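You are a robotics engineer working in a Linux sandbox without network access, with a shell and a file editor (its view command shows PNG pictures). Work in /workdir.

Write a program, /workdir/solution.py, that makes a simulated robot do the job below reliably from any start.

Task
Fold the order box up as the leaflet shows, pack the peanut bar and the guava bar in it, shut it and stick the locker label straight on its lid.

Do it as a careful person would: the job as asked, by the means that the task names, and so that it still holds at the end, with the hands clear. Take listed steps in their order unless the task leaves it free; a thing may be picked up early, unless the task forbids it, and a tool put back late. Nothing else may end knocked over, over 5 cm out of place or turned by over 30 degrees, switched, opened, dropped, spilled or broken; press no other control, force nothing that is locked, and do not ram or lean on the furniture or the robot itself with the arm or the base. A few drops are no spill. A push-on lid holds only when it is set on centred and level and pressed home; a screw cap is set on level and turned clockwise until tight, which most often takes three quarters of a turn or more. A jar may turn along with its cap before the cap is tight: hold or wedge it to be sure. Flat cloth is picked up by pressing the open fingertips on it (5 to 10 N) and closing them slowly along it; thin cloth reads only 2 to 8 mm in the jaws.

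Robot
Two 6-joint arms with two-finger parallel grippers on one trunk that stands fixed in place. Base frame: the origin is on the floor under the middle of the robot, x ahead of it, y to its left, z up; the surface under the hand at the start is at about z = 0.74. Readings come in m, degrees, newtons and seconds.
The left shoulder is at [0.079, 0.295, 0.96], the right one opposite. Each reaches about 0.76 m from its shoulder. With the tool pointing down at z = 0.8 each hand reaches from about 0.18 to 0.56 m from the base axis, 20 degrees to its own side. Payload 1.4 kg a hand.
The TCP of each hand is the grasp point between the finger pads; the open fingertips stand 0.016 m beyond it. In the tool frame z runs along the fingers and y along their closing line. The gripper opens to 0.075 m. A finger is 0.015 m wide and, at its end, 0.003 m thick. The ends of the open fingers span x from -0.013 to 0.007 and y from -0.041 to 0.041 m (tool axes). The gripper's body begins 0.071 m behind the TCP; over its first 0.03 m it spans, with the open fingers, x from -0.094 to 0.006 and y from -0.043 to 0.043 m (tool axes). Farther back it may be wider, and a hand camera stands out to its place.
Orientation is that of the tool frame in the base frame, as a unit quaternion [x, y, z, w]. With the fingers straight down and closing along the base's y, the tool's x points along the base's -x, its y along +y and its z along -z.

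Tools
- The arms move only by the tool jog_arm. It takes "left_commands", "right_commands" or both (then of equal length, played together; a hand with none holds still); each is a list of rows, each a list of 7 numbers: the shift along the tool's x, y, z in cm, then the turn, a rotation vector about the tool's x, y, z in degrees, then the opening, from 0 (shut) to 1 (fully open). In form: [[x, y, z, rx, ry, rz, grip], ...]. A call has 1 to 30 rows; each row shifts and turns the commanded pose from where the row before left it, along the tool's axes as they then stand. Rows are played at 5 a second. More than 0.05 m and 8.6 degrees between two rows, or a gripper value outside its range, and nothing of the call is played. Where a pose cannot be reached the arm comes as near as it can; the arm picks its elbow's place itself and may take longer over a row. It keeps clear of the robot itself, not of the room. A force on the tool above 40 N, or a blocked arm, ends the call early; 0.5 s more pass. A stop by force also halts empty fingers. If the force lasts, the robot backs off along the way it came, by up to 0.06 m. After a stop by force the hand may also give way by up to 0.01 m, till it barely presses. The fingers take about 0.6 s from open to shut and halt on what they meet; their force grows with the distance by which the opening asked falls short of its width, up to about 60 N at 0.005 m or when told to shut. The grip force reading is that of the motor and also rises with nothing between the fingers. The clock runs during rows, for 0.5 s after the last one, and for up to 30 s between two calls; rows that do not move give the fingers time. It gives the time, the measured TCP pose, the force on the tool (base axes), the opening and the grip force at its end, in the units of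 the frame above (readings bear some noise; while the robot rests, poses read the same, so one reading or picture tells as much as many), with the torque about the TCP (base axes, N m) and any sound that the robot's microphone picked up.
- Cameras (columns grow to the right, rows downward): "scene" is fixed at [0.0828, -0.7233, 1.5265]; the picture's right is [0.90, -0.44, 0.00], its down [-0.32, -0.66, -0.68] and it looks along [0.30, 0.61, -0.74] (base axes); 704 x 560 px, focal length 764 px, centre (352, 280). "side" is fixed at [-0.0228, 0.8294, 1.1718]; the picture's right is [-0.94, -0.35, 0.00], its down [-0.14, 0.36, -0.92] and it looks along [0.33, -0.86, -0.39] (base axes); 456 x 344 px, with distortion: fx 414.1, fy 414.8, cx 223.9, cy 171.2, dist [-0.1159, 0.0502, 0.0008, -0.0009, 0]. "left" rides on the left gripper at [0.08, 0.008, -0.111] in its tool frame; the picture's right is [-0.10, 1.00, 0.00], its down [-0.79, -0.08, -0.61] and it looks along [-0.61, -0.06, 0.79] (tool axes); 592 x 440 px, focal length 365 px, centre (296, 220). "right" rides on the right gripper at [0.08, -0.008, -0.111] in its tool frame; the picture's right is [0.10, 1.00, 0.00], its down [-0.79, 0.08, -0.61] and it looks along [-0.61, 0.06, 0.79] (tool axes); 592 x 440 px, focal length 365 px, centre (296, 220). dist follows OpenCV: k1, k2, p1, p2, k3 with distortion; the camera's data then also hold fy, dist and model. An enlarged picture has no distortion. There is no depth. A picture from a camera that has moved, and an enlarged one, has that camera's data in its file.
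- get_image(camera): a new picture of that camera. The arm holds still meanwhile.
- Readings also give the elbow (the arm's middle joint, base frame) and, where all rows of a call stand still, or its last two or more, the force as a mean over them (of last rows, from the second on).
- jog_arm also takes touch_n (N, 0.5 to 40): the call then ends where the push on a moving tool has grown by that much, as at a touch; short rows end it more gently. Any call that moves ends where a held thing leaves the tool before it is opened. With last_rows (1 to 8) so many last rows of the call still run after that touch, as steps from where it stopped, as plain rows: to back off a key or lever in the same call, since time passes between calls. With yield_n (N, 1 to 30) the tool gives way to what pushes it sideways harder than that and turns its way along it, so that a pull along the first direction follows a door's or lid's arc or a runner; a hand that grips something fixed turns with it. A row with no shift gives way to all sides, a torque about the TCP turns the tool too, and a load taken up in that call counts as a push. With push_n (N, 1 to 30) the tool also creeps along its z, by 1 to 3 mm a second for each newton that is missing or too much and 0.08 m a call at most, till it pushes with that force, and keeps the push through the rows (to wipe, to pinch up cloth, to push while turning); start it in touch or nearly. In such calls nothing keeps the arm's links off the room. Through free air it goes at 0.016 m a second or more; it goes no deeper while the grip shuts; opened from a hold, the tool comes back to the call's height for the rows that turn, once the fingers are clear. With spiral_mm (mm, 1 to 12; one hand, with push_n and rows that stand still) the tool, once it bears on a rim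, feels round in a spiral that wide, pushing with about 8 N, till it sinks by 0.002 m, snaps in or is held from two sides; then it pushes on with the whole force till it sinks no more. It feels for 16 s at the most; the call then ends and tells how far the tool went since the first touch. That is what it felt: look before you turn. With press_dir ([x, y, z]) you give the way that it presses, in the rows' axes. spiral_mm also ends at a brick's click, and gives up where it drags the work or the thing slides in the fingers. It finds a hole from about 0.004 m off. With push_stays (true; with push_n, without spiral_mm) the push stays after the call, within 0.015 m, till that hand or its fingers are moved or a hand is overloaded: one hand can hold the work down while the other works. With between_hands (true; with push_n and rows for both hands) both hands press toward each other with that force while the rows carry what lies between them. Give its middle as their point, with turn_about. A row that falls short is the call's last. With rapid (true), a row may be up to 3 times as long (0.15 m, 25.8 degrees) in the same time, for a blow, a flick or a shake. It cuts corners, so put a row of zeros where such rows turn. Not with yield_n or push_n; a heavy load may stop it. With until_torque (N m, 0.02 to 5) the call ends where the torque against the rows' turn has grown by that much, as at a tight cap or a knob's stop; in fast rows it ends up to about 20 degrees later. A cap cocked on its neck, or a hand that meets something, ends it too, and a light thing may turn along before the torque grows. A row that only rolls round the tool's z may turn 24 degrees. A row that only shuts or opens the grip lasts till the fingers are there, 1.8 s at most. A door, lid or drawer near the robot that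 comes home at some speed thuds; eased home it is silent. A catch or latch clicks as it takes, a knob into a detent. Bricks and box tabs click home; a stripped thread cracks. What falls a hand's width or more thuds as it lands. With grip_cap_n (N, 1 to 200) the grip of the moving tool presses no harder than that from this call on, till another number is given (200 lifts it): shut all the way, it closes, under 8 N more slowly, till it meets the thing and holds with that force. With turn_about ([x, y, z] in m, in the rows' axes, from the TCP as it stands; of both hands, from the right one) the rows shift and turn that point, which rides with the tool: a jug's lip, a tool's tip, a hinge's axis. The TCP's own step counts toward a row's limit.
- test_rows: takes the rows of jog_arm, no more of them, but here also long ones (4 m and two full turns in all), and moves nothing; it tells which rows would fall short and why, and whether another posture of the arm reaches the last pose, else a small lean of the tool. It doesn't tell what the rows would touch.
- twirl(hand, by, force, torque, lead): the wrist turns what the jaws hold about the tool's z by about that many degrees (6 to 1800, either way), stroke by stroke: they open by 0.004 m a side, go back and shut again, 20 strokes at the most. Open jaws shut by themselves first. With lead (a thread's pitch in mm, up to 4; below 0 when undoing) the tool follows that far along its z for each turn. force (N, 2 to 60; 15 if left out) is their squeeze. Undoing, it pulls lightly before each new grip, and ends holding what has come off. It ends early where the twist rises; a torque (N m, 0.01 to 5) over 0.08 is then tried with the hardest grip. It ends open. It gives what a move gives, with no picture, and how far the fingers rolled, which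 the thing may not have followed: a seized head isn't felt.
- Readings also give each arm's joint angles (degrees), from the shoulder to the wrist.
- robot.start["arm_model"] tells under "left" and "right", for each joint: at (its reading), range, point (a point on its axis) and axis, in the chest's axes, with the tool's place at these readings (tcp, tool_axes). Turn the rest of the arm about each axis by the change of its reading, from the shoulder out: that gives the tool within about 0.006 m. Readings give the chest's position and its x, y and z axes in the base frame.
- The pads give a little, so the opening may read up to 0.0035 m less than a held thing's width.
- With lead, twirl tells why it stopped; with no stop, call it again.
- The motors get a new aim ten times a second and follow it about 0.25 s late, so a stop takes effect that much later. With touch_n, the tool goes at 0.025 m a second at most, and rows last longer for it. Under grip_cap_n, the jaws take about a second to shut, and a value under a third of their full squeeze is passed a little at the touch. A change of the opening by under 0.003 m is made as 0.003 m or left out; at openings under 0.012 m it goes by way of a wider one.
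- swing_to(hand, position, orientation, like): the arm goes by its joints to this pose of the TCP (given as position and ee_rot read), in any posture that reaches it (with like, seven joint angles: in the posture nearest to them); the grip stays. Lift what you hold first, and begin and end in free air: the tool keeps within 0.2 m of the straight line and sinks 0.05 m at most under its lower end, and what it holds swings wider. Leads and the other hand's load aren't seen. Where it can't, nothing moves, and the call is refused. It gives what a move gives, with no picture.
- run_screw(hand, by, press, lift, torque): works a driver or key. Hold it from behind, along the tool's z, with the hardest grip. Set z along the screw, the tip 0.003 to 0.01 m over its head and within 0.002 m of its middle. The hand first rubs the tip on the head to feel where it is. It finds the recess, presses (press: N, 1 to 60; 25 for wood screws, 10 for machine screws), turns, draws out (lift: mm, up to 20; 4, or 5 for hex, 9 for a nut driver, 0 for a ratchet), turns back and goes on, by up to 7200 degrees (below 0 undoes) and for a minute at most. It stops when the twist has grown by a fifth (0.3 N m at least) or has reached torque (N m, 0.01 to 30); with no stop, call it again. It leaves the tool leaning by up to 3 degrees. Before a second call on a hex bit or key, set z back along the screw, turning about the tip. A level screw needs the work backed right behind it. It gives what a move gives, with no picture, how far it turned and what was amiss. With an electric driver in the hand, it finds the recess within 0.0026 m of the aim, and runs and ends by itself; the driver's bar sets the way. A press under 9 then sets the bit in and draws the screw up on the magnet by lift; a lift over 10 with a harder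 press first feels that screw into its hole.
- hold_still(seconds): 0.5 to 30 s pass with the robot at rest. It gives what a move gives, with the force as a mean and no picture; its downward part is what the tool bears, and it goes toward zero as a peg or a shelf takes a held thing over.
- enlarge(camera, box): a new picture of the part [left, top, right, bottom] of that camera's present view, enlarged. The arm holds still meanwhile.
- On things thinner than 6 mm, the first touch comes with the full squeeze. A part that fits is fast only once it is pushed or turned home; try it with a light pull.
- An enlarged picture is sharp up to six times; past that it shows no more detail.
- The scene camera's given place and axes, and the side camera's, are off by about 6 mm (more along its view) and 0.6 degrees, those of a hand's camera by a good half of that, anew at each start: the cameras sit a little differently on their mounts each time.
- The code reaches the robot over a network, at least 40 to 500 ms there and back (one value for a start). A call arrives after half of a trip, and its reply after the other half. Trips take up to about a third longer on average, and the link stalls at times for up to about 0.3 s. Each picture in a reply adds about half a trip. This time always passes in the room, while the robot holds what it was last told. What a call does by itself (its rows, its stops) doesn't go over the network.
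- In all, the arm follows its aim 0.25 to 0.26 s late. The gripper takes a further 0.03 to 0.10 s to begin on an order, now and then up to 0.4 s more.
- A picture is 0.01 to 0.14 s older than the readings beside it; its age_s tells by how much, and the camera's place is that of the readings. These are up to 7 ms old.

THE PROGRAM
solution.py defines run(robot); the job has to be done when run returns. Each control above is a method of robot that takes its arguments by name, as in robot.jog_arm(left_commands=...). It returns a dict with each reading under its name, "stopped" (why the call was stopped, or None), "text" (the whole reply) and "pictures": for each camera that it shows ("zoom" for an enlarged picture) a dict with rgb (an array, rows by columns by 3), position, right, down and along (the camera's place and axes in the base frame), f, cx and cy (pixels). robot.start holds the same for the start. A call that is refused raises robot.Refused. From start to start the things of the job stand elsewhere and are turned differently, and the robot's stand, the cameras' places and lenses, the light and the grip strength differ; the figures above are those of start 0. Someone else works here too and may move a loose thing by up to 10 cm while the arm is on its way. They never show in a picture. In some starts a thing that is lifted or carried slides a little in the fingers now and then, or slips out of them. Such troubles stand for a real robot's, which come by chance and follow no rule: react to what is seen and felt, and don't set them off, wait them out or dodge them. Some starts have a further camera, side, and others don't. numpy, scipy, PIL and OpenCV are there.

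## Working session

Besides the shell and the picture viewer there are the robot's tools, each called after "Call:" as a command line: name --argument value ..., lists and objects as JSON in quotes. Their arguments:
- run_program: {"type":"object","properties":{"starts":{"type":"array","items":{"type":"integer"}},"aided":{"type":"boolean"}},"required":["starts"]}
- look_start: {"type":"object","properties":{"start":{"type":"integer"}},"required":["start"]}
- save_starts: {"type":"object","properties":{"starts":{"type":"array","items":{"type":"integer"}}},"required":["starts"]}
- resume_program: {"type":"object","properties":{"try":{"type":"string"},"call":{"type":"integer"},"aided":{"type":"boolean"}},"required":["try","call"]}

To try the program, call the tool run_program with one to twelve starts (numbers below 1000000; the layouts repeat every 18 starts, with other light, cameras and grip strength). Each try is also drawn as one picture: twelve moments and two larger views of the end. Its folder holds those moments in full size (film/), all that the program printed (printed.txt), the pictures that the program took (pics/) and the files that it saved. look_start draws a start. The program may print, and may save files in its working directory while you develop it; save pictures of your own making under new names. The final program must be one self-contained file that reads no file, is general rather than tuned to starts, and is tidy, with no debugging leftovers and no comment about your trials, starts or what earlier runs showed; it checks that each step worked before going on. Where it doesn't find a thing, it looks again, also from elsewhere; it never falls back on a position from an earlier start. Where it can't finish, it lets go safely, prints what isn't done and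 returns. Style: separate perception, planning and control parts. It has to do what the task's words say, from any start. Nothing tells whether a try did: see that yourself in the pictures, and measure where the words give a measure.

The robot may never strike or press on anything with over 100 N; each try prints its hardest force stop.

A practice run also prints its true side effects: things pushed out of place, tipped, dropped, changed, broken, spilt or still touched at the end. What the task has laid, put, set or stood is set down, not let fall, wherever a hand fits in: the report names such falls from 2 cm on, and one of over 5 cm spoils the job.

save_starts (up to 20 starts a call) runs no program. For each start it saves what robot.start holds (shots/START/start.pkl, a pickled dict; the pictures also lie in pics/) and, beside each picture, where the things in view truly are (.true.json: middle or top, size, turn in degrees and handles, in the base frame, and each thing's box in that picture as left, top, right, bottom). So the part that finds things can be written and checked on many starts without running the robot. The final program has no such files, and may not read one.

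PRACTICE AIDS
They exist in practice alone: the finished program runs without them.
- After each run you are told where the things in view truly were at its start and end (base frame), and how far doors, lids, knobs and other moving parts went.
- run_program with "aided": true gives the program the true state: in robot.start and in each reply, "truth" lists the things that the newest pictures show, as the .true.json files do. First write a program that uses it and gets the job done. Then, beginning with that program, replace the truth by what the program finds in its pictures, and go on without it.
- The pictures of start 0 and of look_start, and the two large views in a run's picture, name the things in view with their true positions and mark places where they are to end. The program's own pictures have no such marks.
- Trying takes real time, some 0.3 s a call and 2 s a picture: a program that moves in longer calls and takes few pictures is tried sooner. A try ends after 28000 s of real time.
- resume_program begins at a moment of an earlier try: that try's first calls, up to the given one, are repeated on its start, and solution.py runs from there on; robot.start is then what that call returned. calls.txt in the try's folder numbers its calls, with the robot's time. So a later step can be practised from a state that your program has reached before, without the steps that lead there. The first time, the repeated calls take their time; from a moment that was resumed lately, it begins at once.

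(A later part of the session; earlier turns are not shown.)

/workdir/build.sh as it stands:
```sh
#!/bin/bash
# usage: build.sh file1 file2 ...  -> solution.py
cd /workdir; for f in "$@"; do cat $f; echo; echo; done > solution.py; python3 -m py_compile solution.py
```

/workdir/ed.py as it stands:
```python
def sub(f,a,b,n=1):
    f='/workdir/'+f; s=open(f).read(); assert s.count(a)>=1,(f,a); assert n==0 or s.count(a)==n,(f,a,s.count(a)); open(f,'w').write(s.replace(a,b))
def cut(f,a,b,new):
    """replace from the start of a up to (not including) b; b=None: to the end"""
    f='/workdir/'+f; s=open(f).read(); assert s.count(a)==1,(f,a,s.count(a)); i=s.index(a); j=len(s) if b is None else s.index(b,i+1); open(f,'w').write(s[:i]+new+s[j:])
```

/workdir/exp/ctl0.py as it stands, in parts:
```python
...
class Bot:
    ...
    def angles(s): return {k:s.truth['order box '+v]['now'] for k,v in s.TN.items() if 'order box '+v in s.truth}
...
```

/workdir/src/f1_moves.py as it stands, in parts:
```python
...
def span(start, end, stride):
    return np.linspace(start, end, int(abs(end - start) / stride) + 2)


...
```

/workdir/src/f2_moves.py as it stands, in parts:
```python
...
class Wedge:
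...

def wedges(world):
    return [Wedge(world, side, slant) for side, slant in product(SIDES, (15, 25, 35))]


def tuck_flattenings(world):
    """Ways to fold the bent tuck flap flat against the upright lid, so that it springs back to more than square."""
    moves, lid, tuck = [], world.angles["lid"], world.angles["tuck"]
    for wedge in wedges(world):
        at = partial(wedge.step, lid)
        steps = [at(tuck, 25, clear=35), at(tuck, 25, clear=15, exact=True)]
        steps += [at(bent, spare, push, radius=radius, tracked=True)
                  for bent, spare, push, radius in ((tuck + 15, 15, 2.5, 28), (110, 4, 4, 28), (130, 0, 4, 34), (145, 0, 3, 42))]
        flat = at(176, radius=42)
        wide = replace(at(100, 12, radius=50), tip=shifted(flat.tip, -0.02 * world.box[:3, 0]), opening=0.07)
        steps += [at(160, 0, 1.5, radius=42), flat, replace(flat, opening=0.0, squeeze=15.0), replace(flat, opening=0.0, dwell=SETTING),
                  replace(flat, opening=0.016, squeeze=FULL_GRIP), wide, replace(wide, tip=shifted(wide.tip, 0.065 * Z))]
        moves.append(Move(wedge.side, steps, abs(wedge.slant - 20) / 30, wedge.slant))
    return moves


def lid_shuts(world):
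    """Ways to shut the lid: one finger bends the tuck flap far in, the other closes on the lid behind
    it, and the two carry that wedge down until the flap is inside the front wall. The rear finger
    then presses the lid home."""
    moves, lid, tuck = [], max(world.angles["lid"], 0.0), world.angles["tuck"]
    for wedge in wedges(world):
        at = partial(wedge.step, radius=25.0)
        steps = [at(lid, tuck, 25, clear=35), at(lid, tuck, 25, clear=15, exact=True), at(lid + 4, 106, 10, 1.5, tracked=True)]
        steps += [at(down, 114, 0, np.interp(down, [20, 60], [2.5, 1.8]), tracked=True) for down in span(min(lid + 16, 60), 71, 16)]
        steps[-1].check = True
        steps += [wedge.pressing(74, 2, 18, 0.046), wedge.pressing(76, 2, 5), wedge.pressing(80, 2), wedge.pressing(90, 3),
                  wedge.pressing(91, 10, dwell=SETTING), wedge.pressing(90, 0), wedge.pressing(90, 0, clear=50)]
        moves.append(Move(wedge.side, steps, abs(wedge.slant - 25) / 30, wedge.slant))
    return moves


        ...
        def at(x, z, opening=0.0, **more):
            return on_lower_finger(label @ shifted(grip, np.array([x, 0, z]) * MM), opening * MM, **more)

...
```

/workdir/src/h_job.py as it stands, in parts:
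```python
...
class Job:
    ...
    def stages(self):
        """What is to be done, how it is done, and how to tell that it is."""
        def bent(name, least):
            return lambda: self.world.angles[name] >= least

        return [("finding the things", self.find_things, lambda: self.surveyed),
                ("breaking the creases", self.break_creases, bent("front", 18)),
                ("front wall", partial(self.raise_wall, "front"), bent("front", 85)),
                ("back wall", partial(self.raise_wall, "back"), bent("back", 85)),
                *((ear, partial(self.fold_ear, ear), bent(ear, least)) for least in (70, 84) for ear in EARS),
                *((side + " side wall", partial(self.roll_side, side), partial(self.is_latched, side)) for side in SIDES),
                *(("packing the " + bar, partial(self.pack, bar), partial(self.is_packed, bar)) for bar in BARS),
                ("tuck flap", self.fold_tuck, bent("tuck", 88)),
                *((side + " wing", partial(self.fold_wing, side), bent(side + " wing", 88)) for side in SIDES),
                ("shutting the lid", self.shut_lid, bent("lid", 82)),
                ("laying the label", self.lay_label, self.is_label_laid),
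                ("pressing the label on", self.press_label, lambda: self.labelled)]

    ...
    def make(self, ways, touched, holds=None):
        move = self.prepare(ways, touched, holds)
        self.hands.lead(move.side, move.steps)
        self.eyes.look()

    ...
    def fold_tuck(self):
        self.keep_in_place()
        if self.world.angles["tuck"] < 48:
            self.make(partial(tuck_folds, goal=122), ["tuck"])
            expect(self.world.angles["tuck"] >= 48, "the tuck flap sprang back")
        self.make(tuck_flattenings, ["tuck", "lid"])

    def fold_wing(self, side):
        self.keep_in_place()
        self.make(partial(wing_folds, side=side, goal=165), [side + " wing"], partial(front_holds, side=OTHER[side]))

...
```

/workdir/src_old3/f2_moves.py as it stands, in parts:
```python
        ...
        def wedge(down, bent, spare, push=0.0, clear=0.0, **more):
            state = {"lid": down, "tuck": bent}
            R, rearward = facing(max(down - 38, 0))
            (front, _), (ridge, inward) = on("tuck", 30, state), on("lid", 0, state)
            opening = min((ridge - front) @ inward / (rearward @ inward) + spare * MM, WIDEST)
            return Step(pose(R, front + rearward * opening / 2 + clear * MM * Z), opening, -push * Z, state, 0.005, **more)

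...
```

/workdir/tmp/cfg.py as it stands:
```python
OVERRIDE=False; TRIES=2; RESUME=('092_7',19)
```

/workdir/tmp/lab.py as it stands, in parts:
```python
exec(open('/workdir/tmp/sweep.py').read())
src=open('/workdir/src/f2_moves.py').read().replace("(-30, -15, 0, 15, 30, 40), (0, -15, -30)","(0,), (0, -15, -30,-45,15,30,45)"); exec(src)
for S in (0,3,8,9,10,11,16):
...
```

```bash
cd /workdir && cat dev/b_harness.py && cat bd.sh
```

```text
ROBOT=None; RESUME=None; OVERRIDE=False; STOP=None; DEVTRIES=None; WATCH={}
class D: pass
def dev_init():
    global V; V=D(); V.n=0; V.t=0; V.fresh=0; V.truth={}; V.G=None; V.looks=[]; V.pics=[]; V.places={}; V.shown={}; V.stage=0; V.tb=None
def log(*a):
    t=re.sub(r'np\.(float|int)\d+\(([^)]*)\)',r'\2',' '.join(map(str,a))).replace('array','')
    if DRY: OUT.append(t)
    else: open('log.txt','a').write(f'{V.n} {V.t:.0f}s {t}\n')
OUT=[]
def note(r):
    for t in r.get('truth') or []: V.truth[t['name']]=dict(t,n=V.n)
    V.t=r.get('t',V.t)
def patch(cls,name):
    old=getattr(cls,name)
    def deco(f): setattr(cls,name,lambda *a,**k:f(old,*a,**k))
    return deco
@patch(Body,'call')
def _(old,s,name,**kw):
    V.n+=1
    if DRY:
        for a in s.arms.values(): a.q=a.aimed_q.copy(); a.opening=a.aimed_opening
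        V.t+=.7+.2*len(kw.get('left_commands') or kw.get('right_commands') or [])+kw.get('seconds',0)
        return dict(stopped=None,text='')
    if name not in('get_image','enlarge'): V.fresh=V.n
    r=old(s,name,**kw); note(r)
    if name=='enlarge': p=r['pictures']['zoom']; V.pics.append((V.n,kw['camera'],p['f'],p['cx'],p['cy']))
    elif 'left_position' in r:
        for l in r['text'].split('\n'):
            if l and not l.startswith(('t:','left_','right_','chest','left joints','right joints','stops so')): log('  >>',l[:110])
    return r
def fresh(n): return V.truth.get(n,{'n':-1})['n']>=V.fresh
def truebox(w):
    T=V.truth
    if not fresh('order box'): return None,0
    b=T['order box']; a=b['yaw']+90; c=np.array(b['centre']); A=[];Bq=[]; tip=np.degrees(np.arcsin(np.clip((c[2]-.7415)/.0565,0,1))) if b['tilt']>2 and V.stage<=3 else 0.
    if tip and b['tilt']<40: tip=b['tilt']
    f=lambda u:.0565+(u-.0565)*cos(tip)
    if w.box is not None: a0=yawof(w.box); a=a0+wrap(a-a0,180)
    for n,p in (('left outer wall',(0,.0932)),('right outer wall',(0,-.0932)),('front wall',(-.0565,0)),('back wall',(.0565,0))):
        if fresh('order box '+n): A.append(p); Bq.append(T['order box '+n]['pivot'][:2])
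    A=np.array(A+[(0,0.)]);A[:,0]=f(A[:,0]);Bq=np.array(Bq+[c[:2]])
    if len(A)>3:
        a0,b0=A-A.mean(0),Bq-Bq.mean(0); a2=np.degrees(np.arctan2((a0[:,0]*b0[:,1]-a0[:,1]*b0[:,0]).sum(),(a0*b0).sum())); a+=np.clip(wrap(a2-a),-.5,.5)
    R=rot(Z,a); return pose(R,[*(Bq-A@R[:2,:2].T).mean(0),.7415]),tip
def trueangles(w):
    B,tip=truebox(w); A={k:V.truth['order box '+v]['now'] for k,v in TN.items() if fresh('order box '+v)}
    if B is not None: A['bottom']=tip
    if 'back' in A: A['back']-=tip
    return B,A
def truething(n):
    t=V.truth.get({'label':'locker label'}.get(n,n))
    return None if not t else (np.eye(4) if V.G is None else V.G)@pose(rot(Z,t['yaw']+90),t['centre'])
dpose=lambda A,B,p=360:rr([*((A-B)[:2,3]*1e3),wrap(yawof(A)-yawof(B),p)],1)
bstr=lambda B:f'{B[0,3]*1e3:.0f},{B[1,3]*1e3:.0f},{yawof(B):.1f}'
@patch(Eyes,'view')
def _(old,s,camera,*a,**k):
    v=old(s,camera,*a,**k); v.rec=dict(pic=V.pics[-1],run=os.path.basename(os.getcwd()),place=v.place,white=s.white[camera],doubt=v.doubt); V.places[V.n]=v.place; V.views.append(v) if hasattr(V,'views') else 0; return v
@patch(Fit,'support')
def _(old,s,*a):
    r=old(s,*a)
    if not a and 'V' in globals(): V.sup=r
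    return r
@patch(Eyes,'look')
def _(old,s,*a,**k):
    w=s.world
    if DRY: w.worked=set(); return 0.
    rec=dict(box=w.box,angles=dict(w.angles),worked=set(w.worked),k=k,stage=V.stage,arms={x:(m.true_joints,m.opening,m.model.values) for x,m in s.body.arms.items()}); V.views=[]; err=None; t0=time.process_time()
    try: d=old(s,*a,**k)
    except Failure as e: err=e; d=0.
    B,A=trueangles(w); rec.update(n=V.n,views=[v.rec for v in V.views],est=(w.box,dict(w.angles))); del V.views; t=''; bad=False
    if B is not None and V.G is not None:
        B=V.G@B; bad=apart(B,w.box)>.005; t=f' E{dpose(w.box,B)}'*int(apart(B,w.box)>.0025); tl=V.truth['order box']['tilt']; t+=f' TILT{tl}'*(tl>1)
    rec['true']=(B if V.G is not None else None,A); V.looks.append(rec)
    for n in NAMES:
        e=w.angles[n]; x=A.get(n); wrong=x is not None and abs(e-x)>(12 if n.endswith(('top','inner')) else 5)
        if wrong or abs((e if x is None else x)-V.shown.get(n,0))>(1.5 if n in('front','back') else 2.5): t+=f' {ab(n)}={e:.0f}?' if x is None else f' {ab(n)}={x:.0f}'+f'(!{e:.0f})'*int(wrong); V.shown[n]=e if x is None else x
        if wrong and OVERRIDE: w.angles[n]=x
    if V.tb is None or apart(V.tb,w.box)>.002: t=' box '+bstr(w.box)+t; V.tb=w.box
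    if t or V.sup[1]<.55: log(f'   look {V.sup[1]:.2f}{t}')
    if OVERRIDE and (bad or err) and B is not None: w.box=B; w.worked=set(); return apart(B,rec['box'])
    if err: raise err
    return d
@patch(Eyes,'spot')
def _(old,s,camera,name,near=None,*a,**k):
    if DRY: return near
    r=old(s,camera,name,near,*a,**k); T=truething(name)
    if r is None or T is None or V.G is not None and (V.stage or np.linalg.norm((r-T)[:2,3])>.003): log('   spot',camera,name,'None' if r is None else bstr(r)+('' if T is None else ' E'+dpose(r,T,180)+' z%.0f'%((r-T)[2,3]*1e3)))
    return r
@patch(Eyes,'is_in_box')
def _(old,s,n):
    if DRY: return True
    r=old(s,n); t=V.truth[n]; log('   in box',r,rr(apply(inv(s.world.box)@V.G,t['centre'])*1e3),'yaw %.0f'%wrap(t['yaw']+90-yawof(s.world.box),180),'tilt',t['tilt']); return r
@patch(Eyes,'measure_arms')
def _(old,s):
    old(s); s.view('scene',around(s.world.box[:3,3],.1)) if V.truth else 0; B=truebox(s.world)[0]
    if B is not None: V.G=s.world.box@inv(B)
    log('   cal %.2f'%s.misfit,*(rr(a.model.values[3,:5],1) for a in s.body.arms.values()),'G',dpose(s.world.box,B) if B is not None else '')
@patch(Eyes,'_take_shot')
def _(old,s,*a):
    r=old(s,*a)
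    if not r: log('   shot failed',a,rr(V.sup,2))
    return r
@patch(Eyes,'survey')
def _(old,s):
    old(s); w=s.world; log('   edge %.3f'%w.table_edge,'leaflet',None if w.leaflet is None else bstr(w.leaflet))
def explain(P,m,touched=(),other=None):
    ch=P.arms[m.side].chain; q=ch.inverse(np.array([s.tip for s in m.steps])); o={}; op=np.array([s.opening for s in m.steps])
    for i,s in enumerate(m.steps):
        g,b=P.gaps(arm_balls(ch,q[i],s.opening),s,touched)
        for n in g:
            if g[n]<b[n].berth*.5: o[ab(n)]=min(o.get(ab(n),(99,0)),(int(g[n]*1e3),i))
    if other:
        a=P.arms[other.side]; g=ball_gaps(arm_balls(ch,q,op),arm_balls(a.chain,a.chain.inverse(other.steps[-1].tip),other.steps[-1].opening))
        if g.min()<.022: o['ARM']=(int(g.min()*1e3),int(g.argmin()))
    g=P.own_room(m.side,q,op,np.array([s.push for s in m.steps]))
    if g.min()<.015: o['OWN']=(int(g.min()*1e3),int(g.argmin()))
    mg=joint_margin(P.as_read(m.side,q)).min()
    return f'{m.side[0].upper()} {m.note} c{m.cost:.1f} '+' '.join(f'{k}:{v[0]}@{v[1]}' for k,v in o.items())+f' margin{mg:.0f}'*int(mg<8)
def why(P,moves,n=2):
    o=[]
    for m in moves:
        ch=P.arms[m.side].chain; q=ch.inverse(np.array([s.tip for s in m.steps])); j=joint_margin(P.as_read(m.side,q)); sh=np.nan_to_num(P.own_room(m.side,q,np.array([s.opening for s in m.steps]),np.array([s.push for s in m.steps])),nan=1)
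        o.append((min(j.min(),sh.min()*1e3-8),m.side,m.note,'step',int(j.argmin()),rr(q[j.argmin()]),'own',int(sh.argmin()),int(sh.min()*1e3)))
    for e in sorted(o,key=lambda e:-e[0])[:n]: log('  why %.0f'%e[0],*e[1:])
def caller():
    f=sys._getframe(3); w=f.f_locals.get('ways'); return getattr(getattr(w,'func',w),'__name__',f.f_code.co_name)
@patch(Planner,'best')
def _(old,s,moves,touched,*a,**k):
    c=caller()
    if c[0]=='_' or c in('withdraw','park'): return old(s,moves,touched,*a,**k)
    try: m=old(s,moves,touched,*a,**k)
    except Failure:
        if c!='can_pack': why(s,moves)
        raise
    if c!='can_pack': log(' #',c,explain(s,m,touched))
    return m
@patch(Planner,'best_beside')
def _(old,s,moves,touched,other,*a):
    m=old(s,moves,touched,other,*a)
    if caller()!='approach': log(' #  beside',explain(s,m,touched))
    elif np.linalg.norm((m.steps[0].tip[:3,3]-MIDDLE)[:2])>.4: log(' #  far rest',m.side,'%.1f'%m.cost)
    return m
@patch(Eyes,'held_strip')
def _(old,s,g):
    if DRY: return g
    r=old(s,g); t=V.truth['locker label']; T=truething('label'); L=g@STRIP_TO_LABEL; F=pose(rot(Z,yawof(L)),L[:3,3]); loc=lambda p:rr(apply(inv(F),p)*1e3)
    log('   held true',loc(T[:3,3]),'yaw %.1f tilt %d'%(wrap(yawof(T)-yawof(F),180),t['tilt']),'seen',None if r is None else loc((r@STRIP_TO_LABEL)[:3,3])+' yaw/roll'+rr(np.degrees((inv(F)@r)[[0,2],1])*[-1,1],1)); return r
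@patch(Eyes,'label_on')
def _(old,s,lid): return lid if DRY else old(s,lid)
@patch(Planner,'best_with_hold')
def _(old,s,moves,touched,holds):
    if caller()=='first_place_cost': return old(s,moves,touched,holds)
    try: m,h=old(s,moves,touched,holds)
    except Failure: why(s,moves); raise
    log(' #',caller(),explain(s,m,touched,h),'| hold','same' if JOB.hands.has_hold(h) else explain(s,replace(h,steps=h.steps[-1:]),h.pinches)); return m,h
@patch(Planner,'way')
def _(old,s,side,*a,**k):
    r=old(s,side,*a,**k)
    if r[1]>4:
        A=s.arms[side]; O=s.arms[OTHER[side]]; b=arm_balls(A.chain,r[0],a[1]); g,_=s.gaps(b,Step(None),()); g['ARM']=ball_gaps(b,arm_balls(O.chain,O.true_joints,O.opening)); g['OWN']=s.own_room(side,r[0],a[1])
        log('   WAY',side,'%.1f'%r[1],sys._getframe(3).f_code.co_name,*(f'{ab(n)}:{v.min()*1e3:.0f}@{v.argmin()}' for n,v in g.items() if v.min()<(.02 if n.isupper() else .008)))
    return r
@patch(Hands,'lead')
def _(old,s,side,steps):
    W=WATCH.get(V.stage)
    if DRY or not W or len(steps)<W.get('min',8): return old(s,side,steps)
    for i,st in enumerate(steps):
        old(s,side,[st]); a=s.arms[side]
        for c in W.get('cams',['scene']): JOB.eyes.view(c,around(a.tip[:3,3],W.get('r',.07)) if c not in SIDES else None)
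        B,A=trueangles(s.world)
        log(f'     {i}',' '.join(f'{ab(n)}={A[n]:.0f}' for n in W['names'] if n in A),'tip',rr(apply(inv(s.world.box),a.tip[:3,3])*1e3),'e',rr((a.tip-a.aim)[:3,3]*1e3),'f',rr(a.exerted(),1),'o%.0f'%(a.opening*1e3),'' if B is None else 'B'+dpose(V.G@B,s.world.box)+' t%d'%V.truth['order box']['tilt'])
class Pk(pickle.Pickler):
    def persistent_id(s,o):
        if isinstance(o,type) and globals().get(o.__name__) is o and o.__module__==Body.__module__: return o.__name__
        if o is ROBOT: return 'ROBOT'
class Uk(pickle.Unpickler):
    def persistent_load(s,i): return globals()[i]
def logged(act):
    def f():
        try: act()
        except Failure as e: log('  FAIL',e,[x.name for x in traceback.extract_tb(e.__traceback__) if x.name not in('f','_','<lambda>','expect')]); raise
    return f
def stages_loop(job):
    global TRIES
    st=job.stages()
    while V.stage<len(st) and V.stage!=STOP:
        what,act,done=st[V.stage]
        if not DRY: L,V.looks=V.looks,[]; Pk(open(f'ck_{V.stage}.pkl','wb')).dump((job,V)); V.looks=L
        log(f'== {V.stage} {what}'+('' if DRY else f' (real {time.time()-T0:.0f} cpu {time.process_time():.0f})'))
        job.attempt(what,logged(act),done); V.stage+=1
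def final():
    for c in JOB.eyes.fixed: JOB.eyes.view(c,around(JOB.world.box[:3,3]+.04*Z,.12))
    B,A=trueangles(JOB.world); L=V.truth['locker label']
    return 'label '+rr(apply(inv(B),L['centre'])*1e3)+' yaw %.0f tilt %d'%(wrap(L['yaw']+90-yawof(B),180),L['tilt'])+''.join(f' {ab(n)}={A[n]:.0f}' for n in A if abs(A[n]-90)>2.5 and n!='bottom')
def refresh(j):
    b=j.hands.body; b.robot=D(); b.robot.start={'pictures':j.eyes.first}; j.hands.rests={s:j.hands._rests(s) for s in SIDES}; b.robot=ROBOT; j.__dict__.setdefault('label_taken',False)
def run(robot):
    global ROBOT,JOB,V,T0; ROBOT=robot; dev_init(); T0=time.time()
    try:
        if RESUME: JOB,V=Uk(open('/workdir/runs/%s/ck_%d.pkl'%(RESUME[0].replace('_','_start'),RESUME[1]),'rb')).load(); refresh(JOB)
        else: note(robot.start); JOB=Job(robot)
        globals().get('main',stages_loop)(JOB); log('DONE' if STOP is None else 'STOPPED')
    except Exception as e: log('EXC',repr(e),[(f.name,f.lineno) for f in traceback.extract_tb(e.__traceback__) if f.name not in('f','_','<lambda>')][2:])
    if V.stage>19 and SHUT and V.G is not None: log('FINAL',final())
    log(f'end real {time.time()-T0:.0f} cpu {time.process_time():.0f} pics {len(V.pics)}'); pickle.dump(dict(looks=V.looks,pics=V.pics,places=V.places),open('looks.pkl','wb'))
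def dry(S,show=True,edge=None):
    global JOB,expect,ROBOT; dev_init(); OUT.clear(); ROBOT=R=D(); R.start=pickle.load(open(f'/workdir/shots/{S}/start.pkl','rb')); R.Refused=KeyError
    job=JOB=Job(R); w=job.world; V.truth={k:dict(v,n=0) for k,v in start_truth(S).items()}; w.box=truebox(w)[0]
    w.bars={n:truething(n) for n in BARS}; w.label=truething('label'); w.table_edge,w.leaflet=pickle.load(open('/workdir/tmp/lay.pkl','rb'))[S]
    job.surveyed=True; V.stage=1; expect=lambda c,o:None; job.hands.park(*SIDES)
    try: stages_loop(job)
    except Failure as e: log('EXC',e)
    log('t=%.0f calls %d'%(V.t,V.n))
    if show: print('\n'.join(OUT))
#!/bin/bash
# dev build: bd.sh "OVERRIDE=True; RESUME=('085',3); STOP=5" [extra.py]
cd /workdir; echo "$1" > tmp/cfg.py; ./build.sh src/*.py dev/*.py tmp/cfg.py $2
python3 - <<P
import glob,re
exec(open('tmp/cfg.py').read())
if 'RESUME' in dir():
    d='runs/'+RESUME[0].replace('_','_start'); print(d[5:],[l.split()[0] for l in open(d+'/log.txt') if f'== {RESUME[1]} ' in l])
P
```

```bash
cd /workdir && cut -d' ' -f1,3- runs/093*/log.txt | cut -c1-400 | head -60; ls runs | tail -20
```

```text
713 == 19 shutting the lid (real 0 cpu 1)
713  # lid_shuts L 25 c0.2 
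733    look 0.92 box 383,21,3.9 lid=75 tuck=129
740    look 0.84 lid=67 tuck=103(!119)
748    look 0.89 tuck=103(!114)
748  # lid_shuts R 25 c0.4 front:5@2
752    look 0.89 tuck=103(!112) li=90?
762    look 0.90 box 387,22,4.6 lid=85
769    look 0.90 box 389,23,4.9 lid=68 tuck=103(!96)
769 EXC Failure("it didn't hold") [('attempt', 2347), ('expect', 2300)]
769 end real 141 cpu 5 pics 407
088_start17
088_start6
088_start7
088_start8
089_start7
090_start1
090_start12
090_start18
090_start21
090_start24
090_start25
090_start26
090_start27
090_start28
090_start29
090_start33
090_start34
091_start7
092_start7
093_start7
```

```bash
cd /workdir && cat src/g0_body.py src/g1_hands.py
```

```text
# ==============================================================================================
# CONTROL: the soft arms, aimed so that the fingertips go where they should
# ==============================================================================================

BREAKAWAY = 0.15  # degrees of travel over which a joint's friction turns round


def trailing(side, q, slip):
    """The degrees by which each joint trails its command when it has last moved that way."""
    load = AS_BUILT[side].gravity_torque(q)
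    band = [0.43, 0.27, 0.32, 0.85, 0.82, 0.68] + np.abs(load) * [0, 0.14, 0.14, 0.27, 0.49, 0]
    return band * slip + [-0.09, 0.07, -0.28, 0.22, -0.03, -0.01] + load * [0, -0.03, -0.01, -0.09, -0.34, 0]


def read_pose(reply, side):
    """Where the motors say that the fingertips are."""
    return pose(Rotation.from_quat(reply[side + "_ee_rot"]).as_matrix(), reply[side + "_position"]) @ TCP_TO_TIP


class Arm:
    def __init__(self, side, reply):
        self.side, self.built = side, AS_BUILT[side]
        self.model = ArmModel(side, inv(read_pose(reply, side)) @ camera_pose(reply["pictures"][side]))
        self.slip = np.zeros(6)  # the way in which each joint has last moved
        self.read(reply)
        self.aimed_opening = min(self.opening, WIDEST)
        self.restart(read_pose(reply, side))

    def read(self, reply):
        q = joints_from_reading(self.side, reply[self.side + "_joint angles"])
        J = self.built.jacobian(q, TCP_TO_TIP[2, 3])
        finer = np.array(reply[self.side + "_position"]) - (self.built.forward(q) @ TIP_TO_TCP)[:3, 3]
        self.q = q + np.degrees(J.T @ np.linalg.solve(J @ J.T + 0.002 * np.eye(3), finer))
        self.opening = reply[self.side + "_opening"]

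    def restart(self, command):
        self.command, self.slip, self.trim, self.push = command, np.zeros(6), np.zeros(6), np.zeros(3)
        self.aim, self.aimed_q = self.tip, self.q.copy()

    @property
    def chain(self):
        return self.model.chain

    @property
    def true_joints(self):
        return self.q + self.model.error(self.q, self.slip)

    @property
    def tip(self):
        return self.chain.forward(self.true_joints)

    def command_for(self, tip, push):
        """The pose to ask for so that, past friction and give, the tips get there with that force."""
        q = self.chain.inverse(tip)
        if np.isnan(q).any():
            raise Failure("out of the arm's reach")
        q = q - self.model.error(q, np.zeros(6))
        self.slip = np.clip(self.slip + (q - self.aimed_q) / BREAKAWAY, -1, 1)
        self.aim, self.aimed_q, self.push = tip, q, push
        lead = trailing(self.side, q, self.slip) - self.model.play * self.slip + self.trim
        return self.built.forward(np.clip(q + lead + push @ self.built.give(q), JOINT_LOW - 3, JOINT_HIGH + 3))

    def make_up(self, share, most=4.0):
        """Trims the command by a share of what the joints lack, up to so many newtons' worth."""
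        miss = share * (self.aimed_q - self.q - self.model.play * self.slip)
        slip = np.clip(self.slip + miss / BREAKAWAY, -1, 1)
        trim, self.slip = self.trim + miss - (slip - self.slip) * BREAKAWAY, slip
        force = np.linalg.lstsq(self.built.give(self.q).T, trim, rcond=None)[0]
        self.trim = trim / max(1.0, np.linalg.norm(force) / most)

    def exerted(self):
        """The force of the fingertips, judged by how far the joints trail their commands."""
        lag = self.built.inverse(self.command) - self.q - trailing(self.side, self.q, self.slip)
        return np.linalg.lstsq(self.built.give(self.q).T, lag, rcond=None)[0]


class Body:
    """Both arms and the cameras."""

    def __init__(self, robot):
        self.robot = robot
        self.arms = {side: Arm(side, robot.start) for side in SIDES}
        self.heard = ""

    def call(self, name, **arguments):
        reply = getattr(self.robot, name)(**arguments)
        if "left_position" in reply:
            for arm in self.arms.values():
                arm.read(reply)
            self.heard += reply["text"]
        return reply

    def follow(self, **steps):
        """Leads one hand, or both together, through their steps."""
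        now = {side: Step(self.arms[side].aim, self.arms[side].aimed_opening, self.arms[side].push) for side in steps}
        course = []
        for goals in zip(*steps.values()):
            goals = dict(zip(steps, goals))
            count = 1
            for side, goal in goals.items():
                distance, angle = gap(now[side].tip, goal.tip)
                change = np.linalg.norm((goal.push - now[side].push) * [1, 1, 0.25])
                count = max(count, *np.ceil([distance / goal.pace, angle / 7, change / 1.5,
                                             abs(goal.opening - now[side].opening) / 0.025]).astype(int))
            course += [{side: Step(blend(now[side].tip, goal.tip, s), (1 - s) * now[side].opening + s * goal.opening,
                                   (1 - s) * now[side].push + s * goal.push) for side, goal in goals.items()}
                       for s in np.arange(1, count + 1) / count]
            now = goals
        while course:
            course = course[self._play(course):]

    def _rows(self, goals):
        """The rows that take each hand on to its goal."""
        ends = {side: (self.arms[side].command, self.arms[side].command_for(goal.tip, goal.push))
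                for side, goal in goals.items()}
        count = max(int(max(distance / 0.048, angle / 8.3)) + 1 for distance, angle in (gap(*e) for e in ends.values()))
        rows = [{} for _ in range(count)]
        for side, (start, end) in ends.items():
            arm = self.arms[side]
            arm.aimed_opening = float(np.clip(goals[side].opening, 0, WIDEST))
            for i, row in enumerate(rows):
                command = blend(start, end, (i + 1) / count)
                change, arm.command = TCP_TO_TIP @ inv(arm.command) @ command @ TIP_TO_TCP, command
                row[side] = [*(100 * change[:3, 3]).tolist(), *np.degrees(log_rot(change[:3, :3])).tolist(),
                             arm.aimed_opening / WIDEST]
        return rows

    def _play(self, course):
        """Plays as much of the course as one call takes and tells how many of its goals that was."""
        rows, reached = [], []
        while len(rows) < 26 and len(set(reached)) < len(course):
            more = self._rows(course[len(set(reached))])
            rows, reached = rows + more, reached + [len(set(reached)) + 1] * len(more)
        reply = self.call("jog_arm", **{side + "_commands": [row[side] for row in rows] for side in course[0]})
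        if not reply["stopped"] and "out of reach" not in reply["text"]:
            return reached[-1]
        for side in course[0]:
            self._regain(side, reply)
        parted = re.search(r"row (\d+).*left the tool", reply["stopped"] or "")
        if not parted:
            raise Failure("a move ended early: %s" % (reply["stopped"] or "out of reach"))
        return reached[min(int(parted[1]), len(rows)) - 1]

    def _regain(self, side, reply):
        """After a move that was cut short, makes the commanded pose known again."""
        arm, here = self.arms[side], read_pose(reply, side)
        try:
            self.call("swing_to", hand=side, position=(here @ TIP_TO_TCP)[:3, 3].tolist(), like=joints_to_reading(side, arm.q),
                      orientation=Rotation.from_matrix(here[:3, :3]).as_quat().tolist())
        except self.robot.Refused:
            pass
        arm.restart(here)

    def squeeze(self, side, force=200.0, opening=0.0, rows=4):
        """Shuts the fingers to this opening, with no more than this force from now on."""
        self.arms[side].aimed_opening = opening
        self.call("jog_arm", grip_cap_n=force, **{side + "_commands": [[0.0] * 6 + [opening / WIDEST]] * rows})

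    def settle(self, side, tolerance=0.002, tries=2):
        """In free air, trims the command until the tips are at their aim."""
        arm = self.arms[side]
        for _ in range(tries):
            if np.linalg.norm((arm.tip - arm.aim)[:3, 3] * [1, 1, 0.4]) < tolerance:
                break
            arm.make_up(0.6)
            self.follow(**{side: [Step(arm.aim, arm.aimed_opening)] * 2})
        arm.trim = np.zeros(6)
MIDDLE = np.array([0.38, 0.04, TABLE])  # of the work place


def lookout(side, bearing, distance=0.28):
    """A tip pose beside the work place from which the hand's camera looks over it."""
    way = np.array([cos(bearing), SIGN[side] * sin(bearing), 0.0])
    return pose(hand(SIGN[side] * bearing + 180, 30 * way), MIDDLE + distance * way + 0.19 * Z)


def sections(move):
    """The steps of a move, parted after each one at which the outcome is checked."""
    ends = [0] + [i + 1 for i, step in enumerate(move.steps[:-1]) if step.check] + [None]
    return [move.steps[a:b] for a, b in zip(ends, ends[1:])]


def moved(steps, by):
    return [replace(step, tip=by @ step.tip, push=by[:3, :3] @ step.push) for step in steps]


class Hands:
    """Planned moves of the two hands."""

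    def __init__(self, body, world):
        self.body, self.world, self.arms = body, world, body.arms
        self.planner = Planner(world, body.arms)
        self.holding = None
        self.rests = {side: self._rests(side) for side in SIDES}

    def _rests(self, side):
        """The lookouts at which an arm may wait, each at the cost of what it hides from the scene camera."""
        eye, chain, moves = self.body.robot.start["pictures"]["scene"]["position"], self.arms[side].chain, []
        spots = MIDDLE + np.array(list(product((-0.07, 0.07), (-0.15, 0, 0.15), (0, 0.12))))
        sight = spots[:, None] + unit(eye - spots)[:, None] * np.arange(0, 0.8, 0.02)[:, None]
        for bearing, distance in product(range(70, 125, 10), (0.28, 0.34, 0.5, 0.62)):
            tip = lookout(side, bearing, distance)
            room = ball_gaps((sight, 0.0), arm_balls(chain, np.nan_to_num(chain.inverse(tip)), WIDEST))
            moves.append(Move(side, [Step(tip, WIDEST)], 5 * np.mean(room < 0) + ((bearing - 95) / 50) ** 2 + distance + 2 * (distance > 0.4)))
        return moves

    def travel(self, side, goal, opening=None, load=None):
        arm = self.arms[side]
        opening = arm.aimed_opening if opening is None else opening
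        joints, _ = self.planner.way(side, goal, max(opening, arm.opening), load)
        tips = arm.chain.forward(joints)
        progress = np.r_[0, np.cumsum([max(d / 0.03, a / 6.5) for d, a in map(gap, tips[:-1], tips[1:])])]
        count = int(progress[-1]) + 2
        marks = np.r_[np.arange(1, count - 1), count - 1.3, count - 1] / (count - 1) * progress[-1]
        joints = np.array([np.interp(marks, progress, column) for column in joints.T]).T
        openings = np.interp(marks, [0, progress[-1] * 0.8 + 1e-9], [arm.aimed_opening, opening])
        arm.trim = np.zeros(6)
        self.body.follow(**{side: [Step(tip, o, pace=0.04) for tip, o in zip(arm.chain.forward(joints), openings)]})

    def is_at(self, move):
        return gap(self.arms[move.side].aim, move.steps[0].tip)[0] < 0.01

    def rest(self, move):
        if not self.is_at(move):
            self.travel(move.side, move.steps[0].tip, WIDEST)

    def park(self, *sides):
        for side in sides:
            self.rest(self.planner.best(self.rests[side], ()))

    def approach(self, move):
        """Brings a hand to the start of its move; the other one gets out of its way unless it holds the box."""
        if not self.holding:
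            self.rest(self.planner.best_beside(self.rests[OTHER[move.side]], (), move, 0.05))
        self.travel(move.side, move.steps[0].tip, move.steps[0].opening)

    def with_present(self, holds):
        """The holds, and the one that is already taken if it is like one of them."""
        is_alike = self.holding and any((hold.side, hold.note) == (self.holding.side, self.holding.note) for hold in holds)
        return holds + [replace(self.holding, cost=-0.3)] if is_alike else holds

    def has_hold(self, hold):
        return bool(self.holding and hold) and self.holding.side == hold.side and self.holding.steps is hold.steps

    def take_hold(self, hold):
        self.lead(hold.side, hold.steps)
        self.holding = hold

    def let_go(self):
        if self.holding:
            (first, *_, last), side, self.holding = self.holding.steps, self.holding.side, None
            opening = [Step(last.tip, first.opening, squeeze=FULL_GRIP)] * (first.opening != last.opening)
            self.lead(side, [Step(last.tip, last.opening), *opening, first])

    def withdraw(self, side):
        """Takes a hand off whatever it bears on or pinches."""
        arm = self.arms[side]
        if self.holding and self.holding.side == side:
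            self.let_go()
        elif not any(map(self.is_at, self.rests[side])):
            tip, opening = arm.tip, min(arm.opening + 0.015, WIDEST)
            steps = [Step(tip, arm.aimed_opening), Step(tip, opening, squeeze=FULL_GRIP)]
            moves = [Move(side, steps + [Step(shifted(drawn_back(tip, s * back), s * up * Z), opening) for s in (0.5, 1.0)], -back)
                     for back, up in ((0.06, 0.0), (0.05, 0.02), (0.025, 0.04), (0.0, 0.05), (0.02, 0.0), (0.0, 0.02))]
            self.lead(side, self.planner.best(moves, None).steps)

    def lead(self, side, steps):
        arm, stretch = self.arms[side], []
        for step, following in zip(steps, steps[1:] + [None]):
            self.world.angles.update(step.angles)
            self.world.worked.update(step.angles)
            if step.box is not None:
                self.world.box = step.box
            if step.squeeze:
                self.body.squeeze(side, step.squeeze, step.opening)
                continue
            stretch.append(step)
            if step.exact or step.dwell or step.tracked or not following or following.squeeze:
                arm.trim = arm.trim * stretch[0].tracked
                for part in [stretch] + [[step, step]] * bool(step.tracked and step.dwell):
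                    self.body.follow(**{side: part}, **self._bracing(side, part))
                    if step.tracked:
                        arm.make_up(0.7)
                stretch = []
            if step.exact:
                self.body.settle(side)
            if step.dwell:
                self.body.call("hold_still", seconds=step.dwell)

    def _bracing(self, side, steps):
        """Steps for the holding hand, which takes up a part of the other's sideways push."""
        if not self.holding or self.holding.side == side:
            return {}
        held = self.holding.steps[-1]
        pushes = [step.push * [0.5, 0.5, 0] for step in steps]
        return {OTHER[side]: [replace(held, push=held.push - p / max(1, np.linalg.norm(p) / 6)) for p in pushes]}
```

```bash
cd /workdir
cp -r src src_old4 && python3 - <<'E'
from ed import *
cut('src/f2_moves.py','def tuck_flattenings','def lid_shuts','')
cut('src/f2_moves.py','        at = partial(wedge.step, radius=25.0)','        steps[-1].check = True','''        at = wedge.step
        steps = [at(lid, tuck, 25, clear=35), at(lid, tuck, 25, clear=15, exact=True)]
        steps += [at(lid, bent, spare, push, radius=radius, tracked=True)
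                  for bent, spare, push, radius in ((tuck + 15, 15, 2.5, 28), (110, 4, 4, 28), (WEDGED, 0, 3.5, 33))]
        steps += [at(down, WEDGED, 0, np.interp(down, [15, 50], [2.0, 1.0]), radius=33, tracked=True) for down in span(min(lid + 16, 60), 70, 18)]
''')
sub('src/f2_moves.py','def wedges(world):','''WEDGED = 126  # with the tuck flap bent this far the wedge doesn't slip, and the flap keeps the spring that holds the lid shut


def wedges(world):''')
cut('src/h_job.py','        if self.world.angles["tuck"] < 48:','    def fold_wing','''        self.make(partial(tuck_folds, goal=122), ["tuck"])

''')
sub('src/h_job.py','bent("tuck", 88)','bent("tuck", 48)')
sub('src/h_job.py','goal=165','goal=161')
E
cat ed.py; sed -n '/^def lid_shuts/,/return moves/p' src/f2_moves.py; ./bd.sh "OVERRIDE=True; TRIES=1; RESUME=('088_7',16); STOP=20; WATCH={19:dict(names=['lid','tuck','back','left wing','right wing'],cams=['side'],min=5,r=.12)}"
```

```text
def sub(f,a,b,n=1):
    f='/workdir/'+f; s=open(f).read(); assert s.count(a)>=1,(f,a); assert n==0 or s.count(a)==n,(f,a,s.count(a)); open(f,'w').write(s.replace(a,b))
def cut(f,a,b,new):
    """replace from the start of a up to (not including) b; b=None: to the end"""
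    f='/workdir/'+f; s=open(f).read(); assert s.count(a)==1,(f,a,s.count(a)); i=s.index(a); j=len(s) if b is None else s.index(b,i+1); open(f,'w').write(s[:i]+new+s[j:])
def lid_shuts(world):
    """Ways to shut the lid: one finger bends the tuck flap far in, the other closes on the lid behind
    it, and the two carry that wedge down until the flap is inside the front wall. The rear finger
    then presses the lid home."""
    moves, lid, tuck = [], max(world.angles["lid"], 0.0), world.angles["tuck"]
    for wedge in wedges(world):
        at = wedge.step
        steps = [at(lid, tuck, 25, clear=35), at(lid, tuck, 25, clear=15, exact=True)]
        steps += [at(lid, bent, spare, push, radius=radius, tracked=True)
                  for bent, spare, push, radius in ((tuck + 15, 15, 2.5, 28), (110, 4, 4, 28), (WEDGED, 0, 3.5, 33))]
        steps += [at(down, WEDGED, 0, np.interp(down, [15, 50], [2.0, 1.0]), radius=33, tracked=True) for down in span(min(lid + 16, 60), 70, 18)]
        steps[-1].check = True
        steps += [wedge.pressing(74, 2, 18, 0.046), wedge.pressing(76, 2, 5), wedge.pressing(80, 2), wedge.pressing(90, 3),
                  wedge.pressing(91, 10, dwell=SETTING), wedge.pressing(90, 0), wedge.pressing(90, 0, clear=50)]
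        moves.append(Move(wedge.side, steps, abs(wedge.slant - 25) / 30, wedge.slant))
    return moves
088_start7 ['573']
```

Call:
resume_program --try "088_start7" --call 573 --aided true

```text
start 7: the program ran to its end; ended at 1084 s after 79 calls; force stops 0; side effects: ob box front is still touched; picture: runs/094_start7/film.png
truly, at the start (base frame, m): order box middle [0.375, -0.113, 0.741], turned -105.0 degrees; peanut bar middle [0.368, 0.25, 0.748], turned 167.0 degrees; order box inside top [0.379, -0.114, 0.743], turned -105.0 degrees; guava bar middle [0.535, 0.125, 0.748], turned -66.0 degrees; locker label middle [0.565, -0.361, 0.815], turned -119.0 degrees; order box right outer wall middle [0.344, -0.231, 0.741], turned to -0.0 degrees (shut 90.0, open 0.0); order box right wall top middle [0.335, -0.263, 0.741], turned to 0.0 degrees (shut 90.0, open 0.0); order box right front ear middle [0.264, -0.203, 0.741], turned to -0.0 degrees (shut 90.0, open 0.0); order box right inner wall middle [0.327, -0.294, 0.741], turned to 0.0 degrees (shut 90.0, open 0.0); order box right back ear middle [0.427, -0.246, 0.741], turned to 0.0 degrees (shut 90.0, open 0.0); order box front wall middle [0.292, -0.091, 0.741], turned to 0.0 degrees (shut 90.0, open 0.0); order box back wall middle [0.458, -0.135, 0.741], turned to -0.0 degrees (shut 90.0, open 0.0); order box left front ear middle [0.323, 0.019, 0.741], turned to -0.0 degrees (shut 90.0, open 0.0); order box right lid wing middle [0.513, -0.256, 0.741], turned to 0.0 degrees (shut 90.0, open 0.0); order box left outer wall middle [0.406, 0.005, 0.741], turned to -0.0 degrees (shut 90.0, open 0.0); order box left wall top middle [0.414, 0.037, 0.741], turned to 0.0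 degrees (shut 90.0, open 0.0)
truly, at the end (base frame, m): order box middle [0.385, 0.028, 0.742], turned -90.0 degrees; peanut bar middle [0.389, -0.002, 0.752], turned 91.0 degrees; order box inside top [0.389, 0.028, 0.743], turned -90.0 degrees; guava bar middle [0.383, 0.06, 0.752], turned -90.0 degrees; locker label middle [0.565, -0.361, 0.815], turned -119.0 degrees; order box front wall middle [0.328, 0.028, 0.77], turned to 90.2 degrees (shut 90.0, open 0.0); order box left inner wall middle [0.385, 0.115, 0.771], turned to 85.7 degrees (shut 90.0, open 0.0); order box left wall top middle [0.385, 0.118, 0.799], turned to 93.6 degrees (shut 90.0, open 0.0); order box right lid wing middle [0.423, -0.058, 0.856], turned to 79.4 degrees (shut 90.0, open 0.0); order box left outer wall middle [0.385, 0.122, 0.771], turned to 89.5 degrees (shut 90.0, open 0.0); order box right wall top middle [0.384, -0.062, 0.799], turned to 90.8 degrees (shut 90.0, open 0.0); order box left back ear middle [0.417, 0.118, 0.77], turned to 89.5 degrees (shut 90.0, open 0.0); order box right outer wall middle [0.384, -0.065, 0.771], turned to 89.5 degrees (shut 90.0, open 0.0); order box right inner wall middle [0.385, -0.058, 0.771], turned to 88.5 degrees (shut 90.0, open 0.0); order box left lid wing middle [0.423, 0.109, 0.856], turned to 91.6 degrees (shut 90.0, open 0.0); order box back wall middle [0.442, 0.028, 0.771], turned to 89.2 degrees (shut 90.0, open 0.0)
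truly, parts that move: order box right outer wall turns from 90 (shut) to 0 (open) degrees: -0 at the start, -0 to 89.5 on the way, 89.5 at the end; order box right wall top turns from 90 (shut) to 0 (open) degrees: 0 at the start, 0 to 90.8 on the way, 90.8 at the end; order box right front ear turns from 90 (shut) to 0 (open) degrees: -0 at the start, -0 to 89.5 on the way, 89.5 at the end; order box right inner wall turns from 90 (shut) to 0 (open) degrees: 0 at the start, 0 to 88.5 on the way, 88.5 at the end; order box right back ear turns from 90 (shut) to 0 (open) degrees: 0 at the start, 0 to 89.5 on the way, 89.5 at the end; order box front wall turns from 90 (shut) to 0 (open) degrees: 0 at the start, 0 to 91 on the way, 90.2 at the end; order box back wall turns from 90 (shut) to 0 (open) degrees: -0 at the start, -0 to 91.3 on the way, 89.2 at the end; order box left front ear turns from 90 (shut) to 0 (open) degrees: -0 at the start, -0 to 89.5 on the way, 89.5 at the end
```

```bash
cd /workdir && cut -d' ' -f1,3- runs/094*/log.txt | cut -c1-300; echo; cut -d' ' -f1,3- runs/092*/log.txt | cut -c1-300 | sed -n '/== 17/,/== 19/p'
```

```text
573 == 16 tuck flap (real 0 cpu 0)
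573  # tuck_folds R (1, 45, 0) c0.6 
578    look 0.88 box 388,23,0.3
588    look 0.87 box 391,28,0.1 tuck=55
588 == 17 left wing (real 25 cpu 2)
588  # wing_folds L (0, 0) c1.6  | hold R 38 c0.0 
601    look 0.93 box 388,26,-0.5 front=90 back=90
619    look 0.94 lid=-1 tuck=52? lw=92(!86) rw=-3?
619 == 18 right wing (real 100 cpu 3)
619  # wing_folds R (0, 0) c2.3  | hold L 30 c0.5 tuck:4@0
627    look 0.88 tuck=55
652    look 0.87 rw=79
652 EXC Failure("it didn't hold") [('attempt', 2336), ('expect', 2289)]
652 end real 192 cpu 5 pics 347

649 == 17 left wing (real 144 cpu 3)
649  # wing_folds L (0, 0) c1.7  | hold R 38 c0.0 
663    look 0.94 front=90
680    look 0.96 lw=97 rw=-3?
680 == 18 right wing (real 266 cpu 5)
680  # wing_folds R (0, 0) c1.6  | hold L 38 c0.0 
683  #  far rest right 2.8
713    look 0.91 rw=98
713 == 19 shutting the lid (real 394 cpu 6)
```

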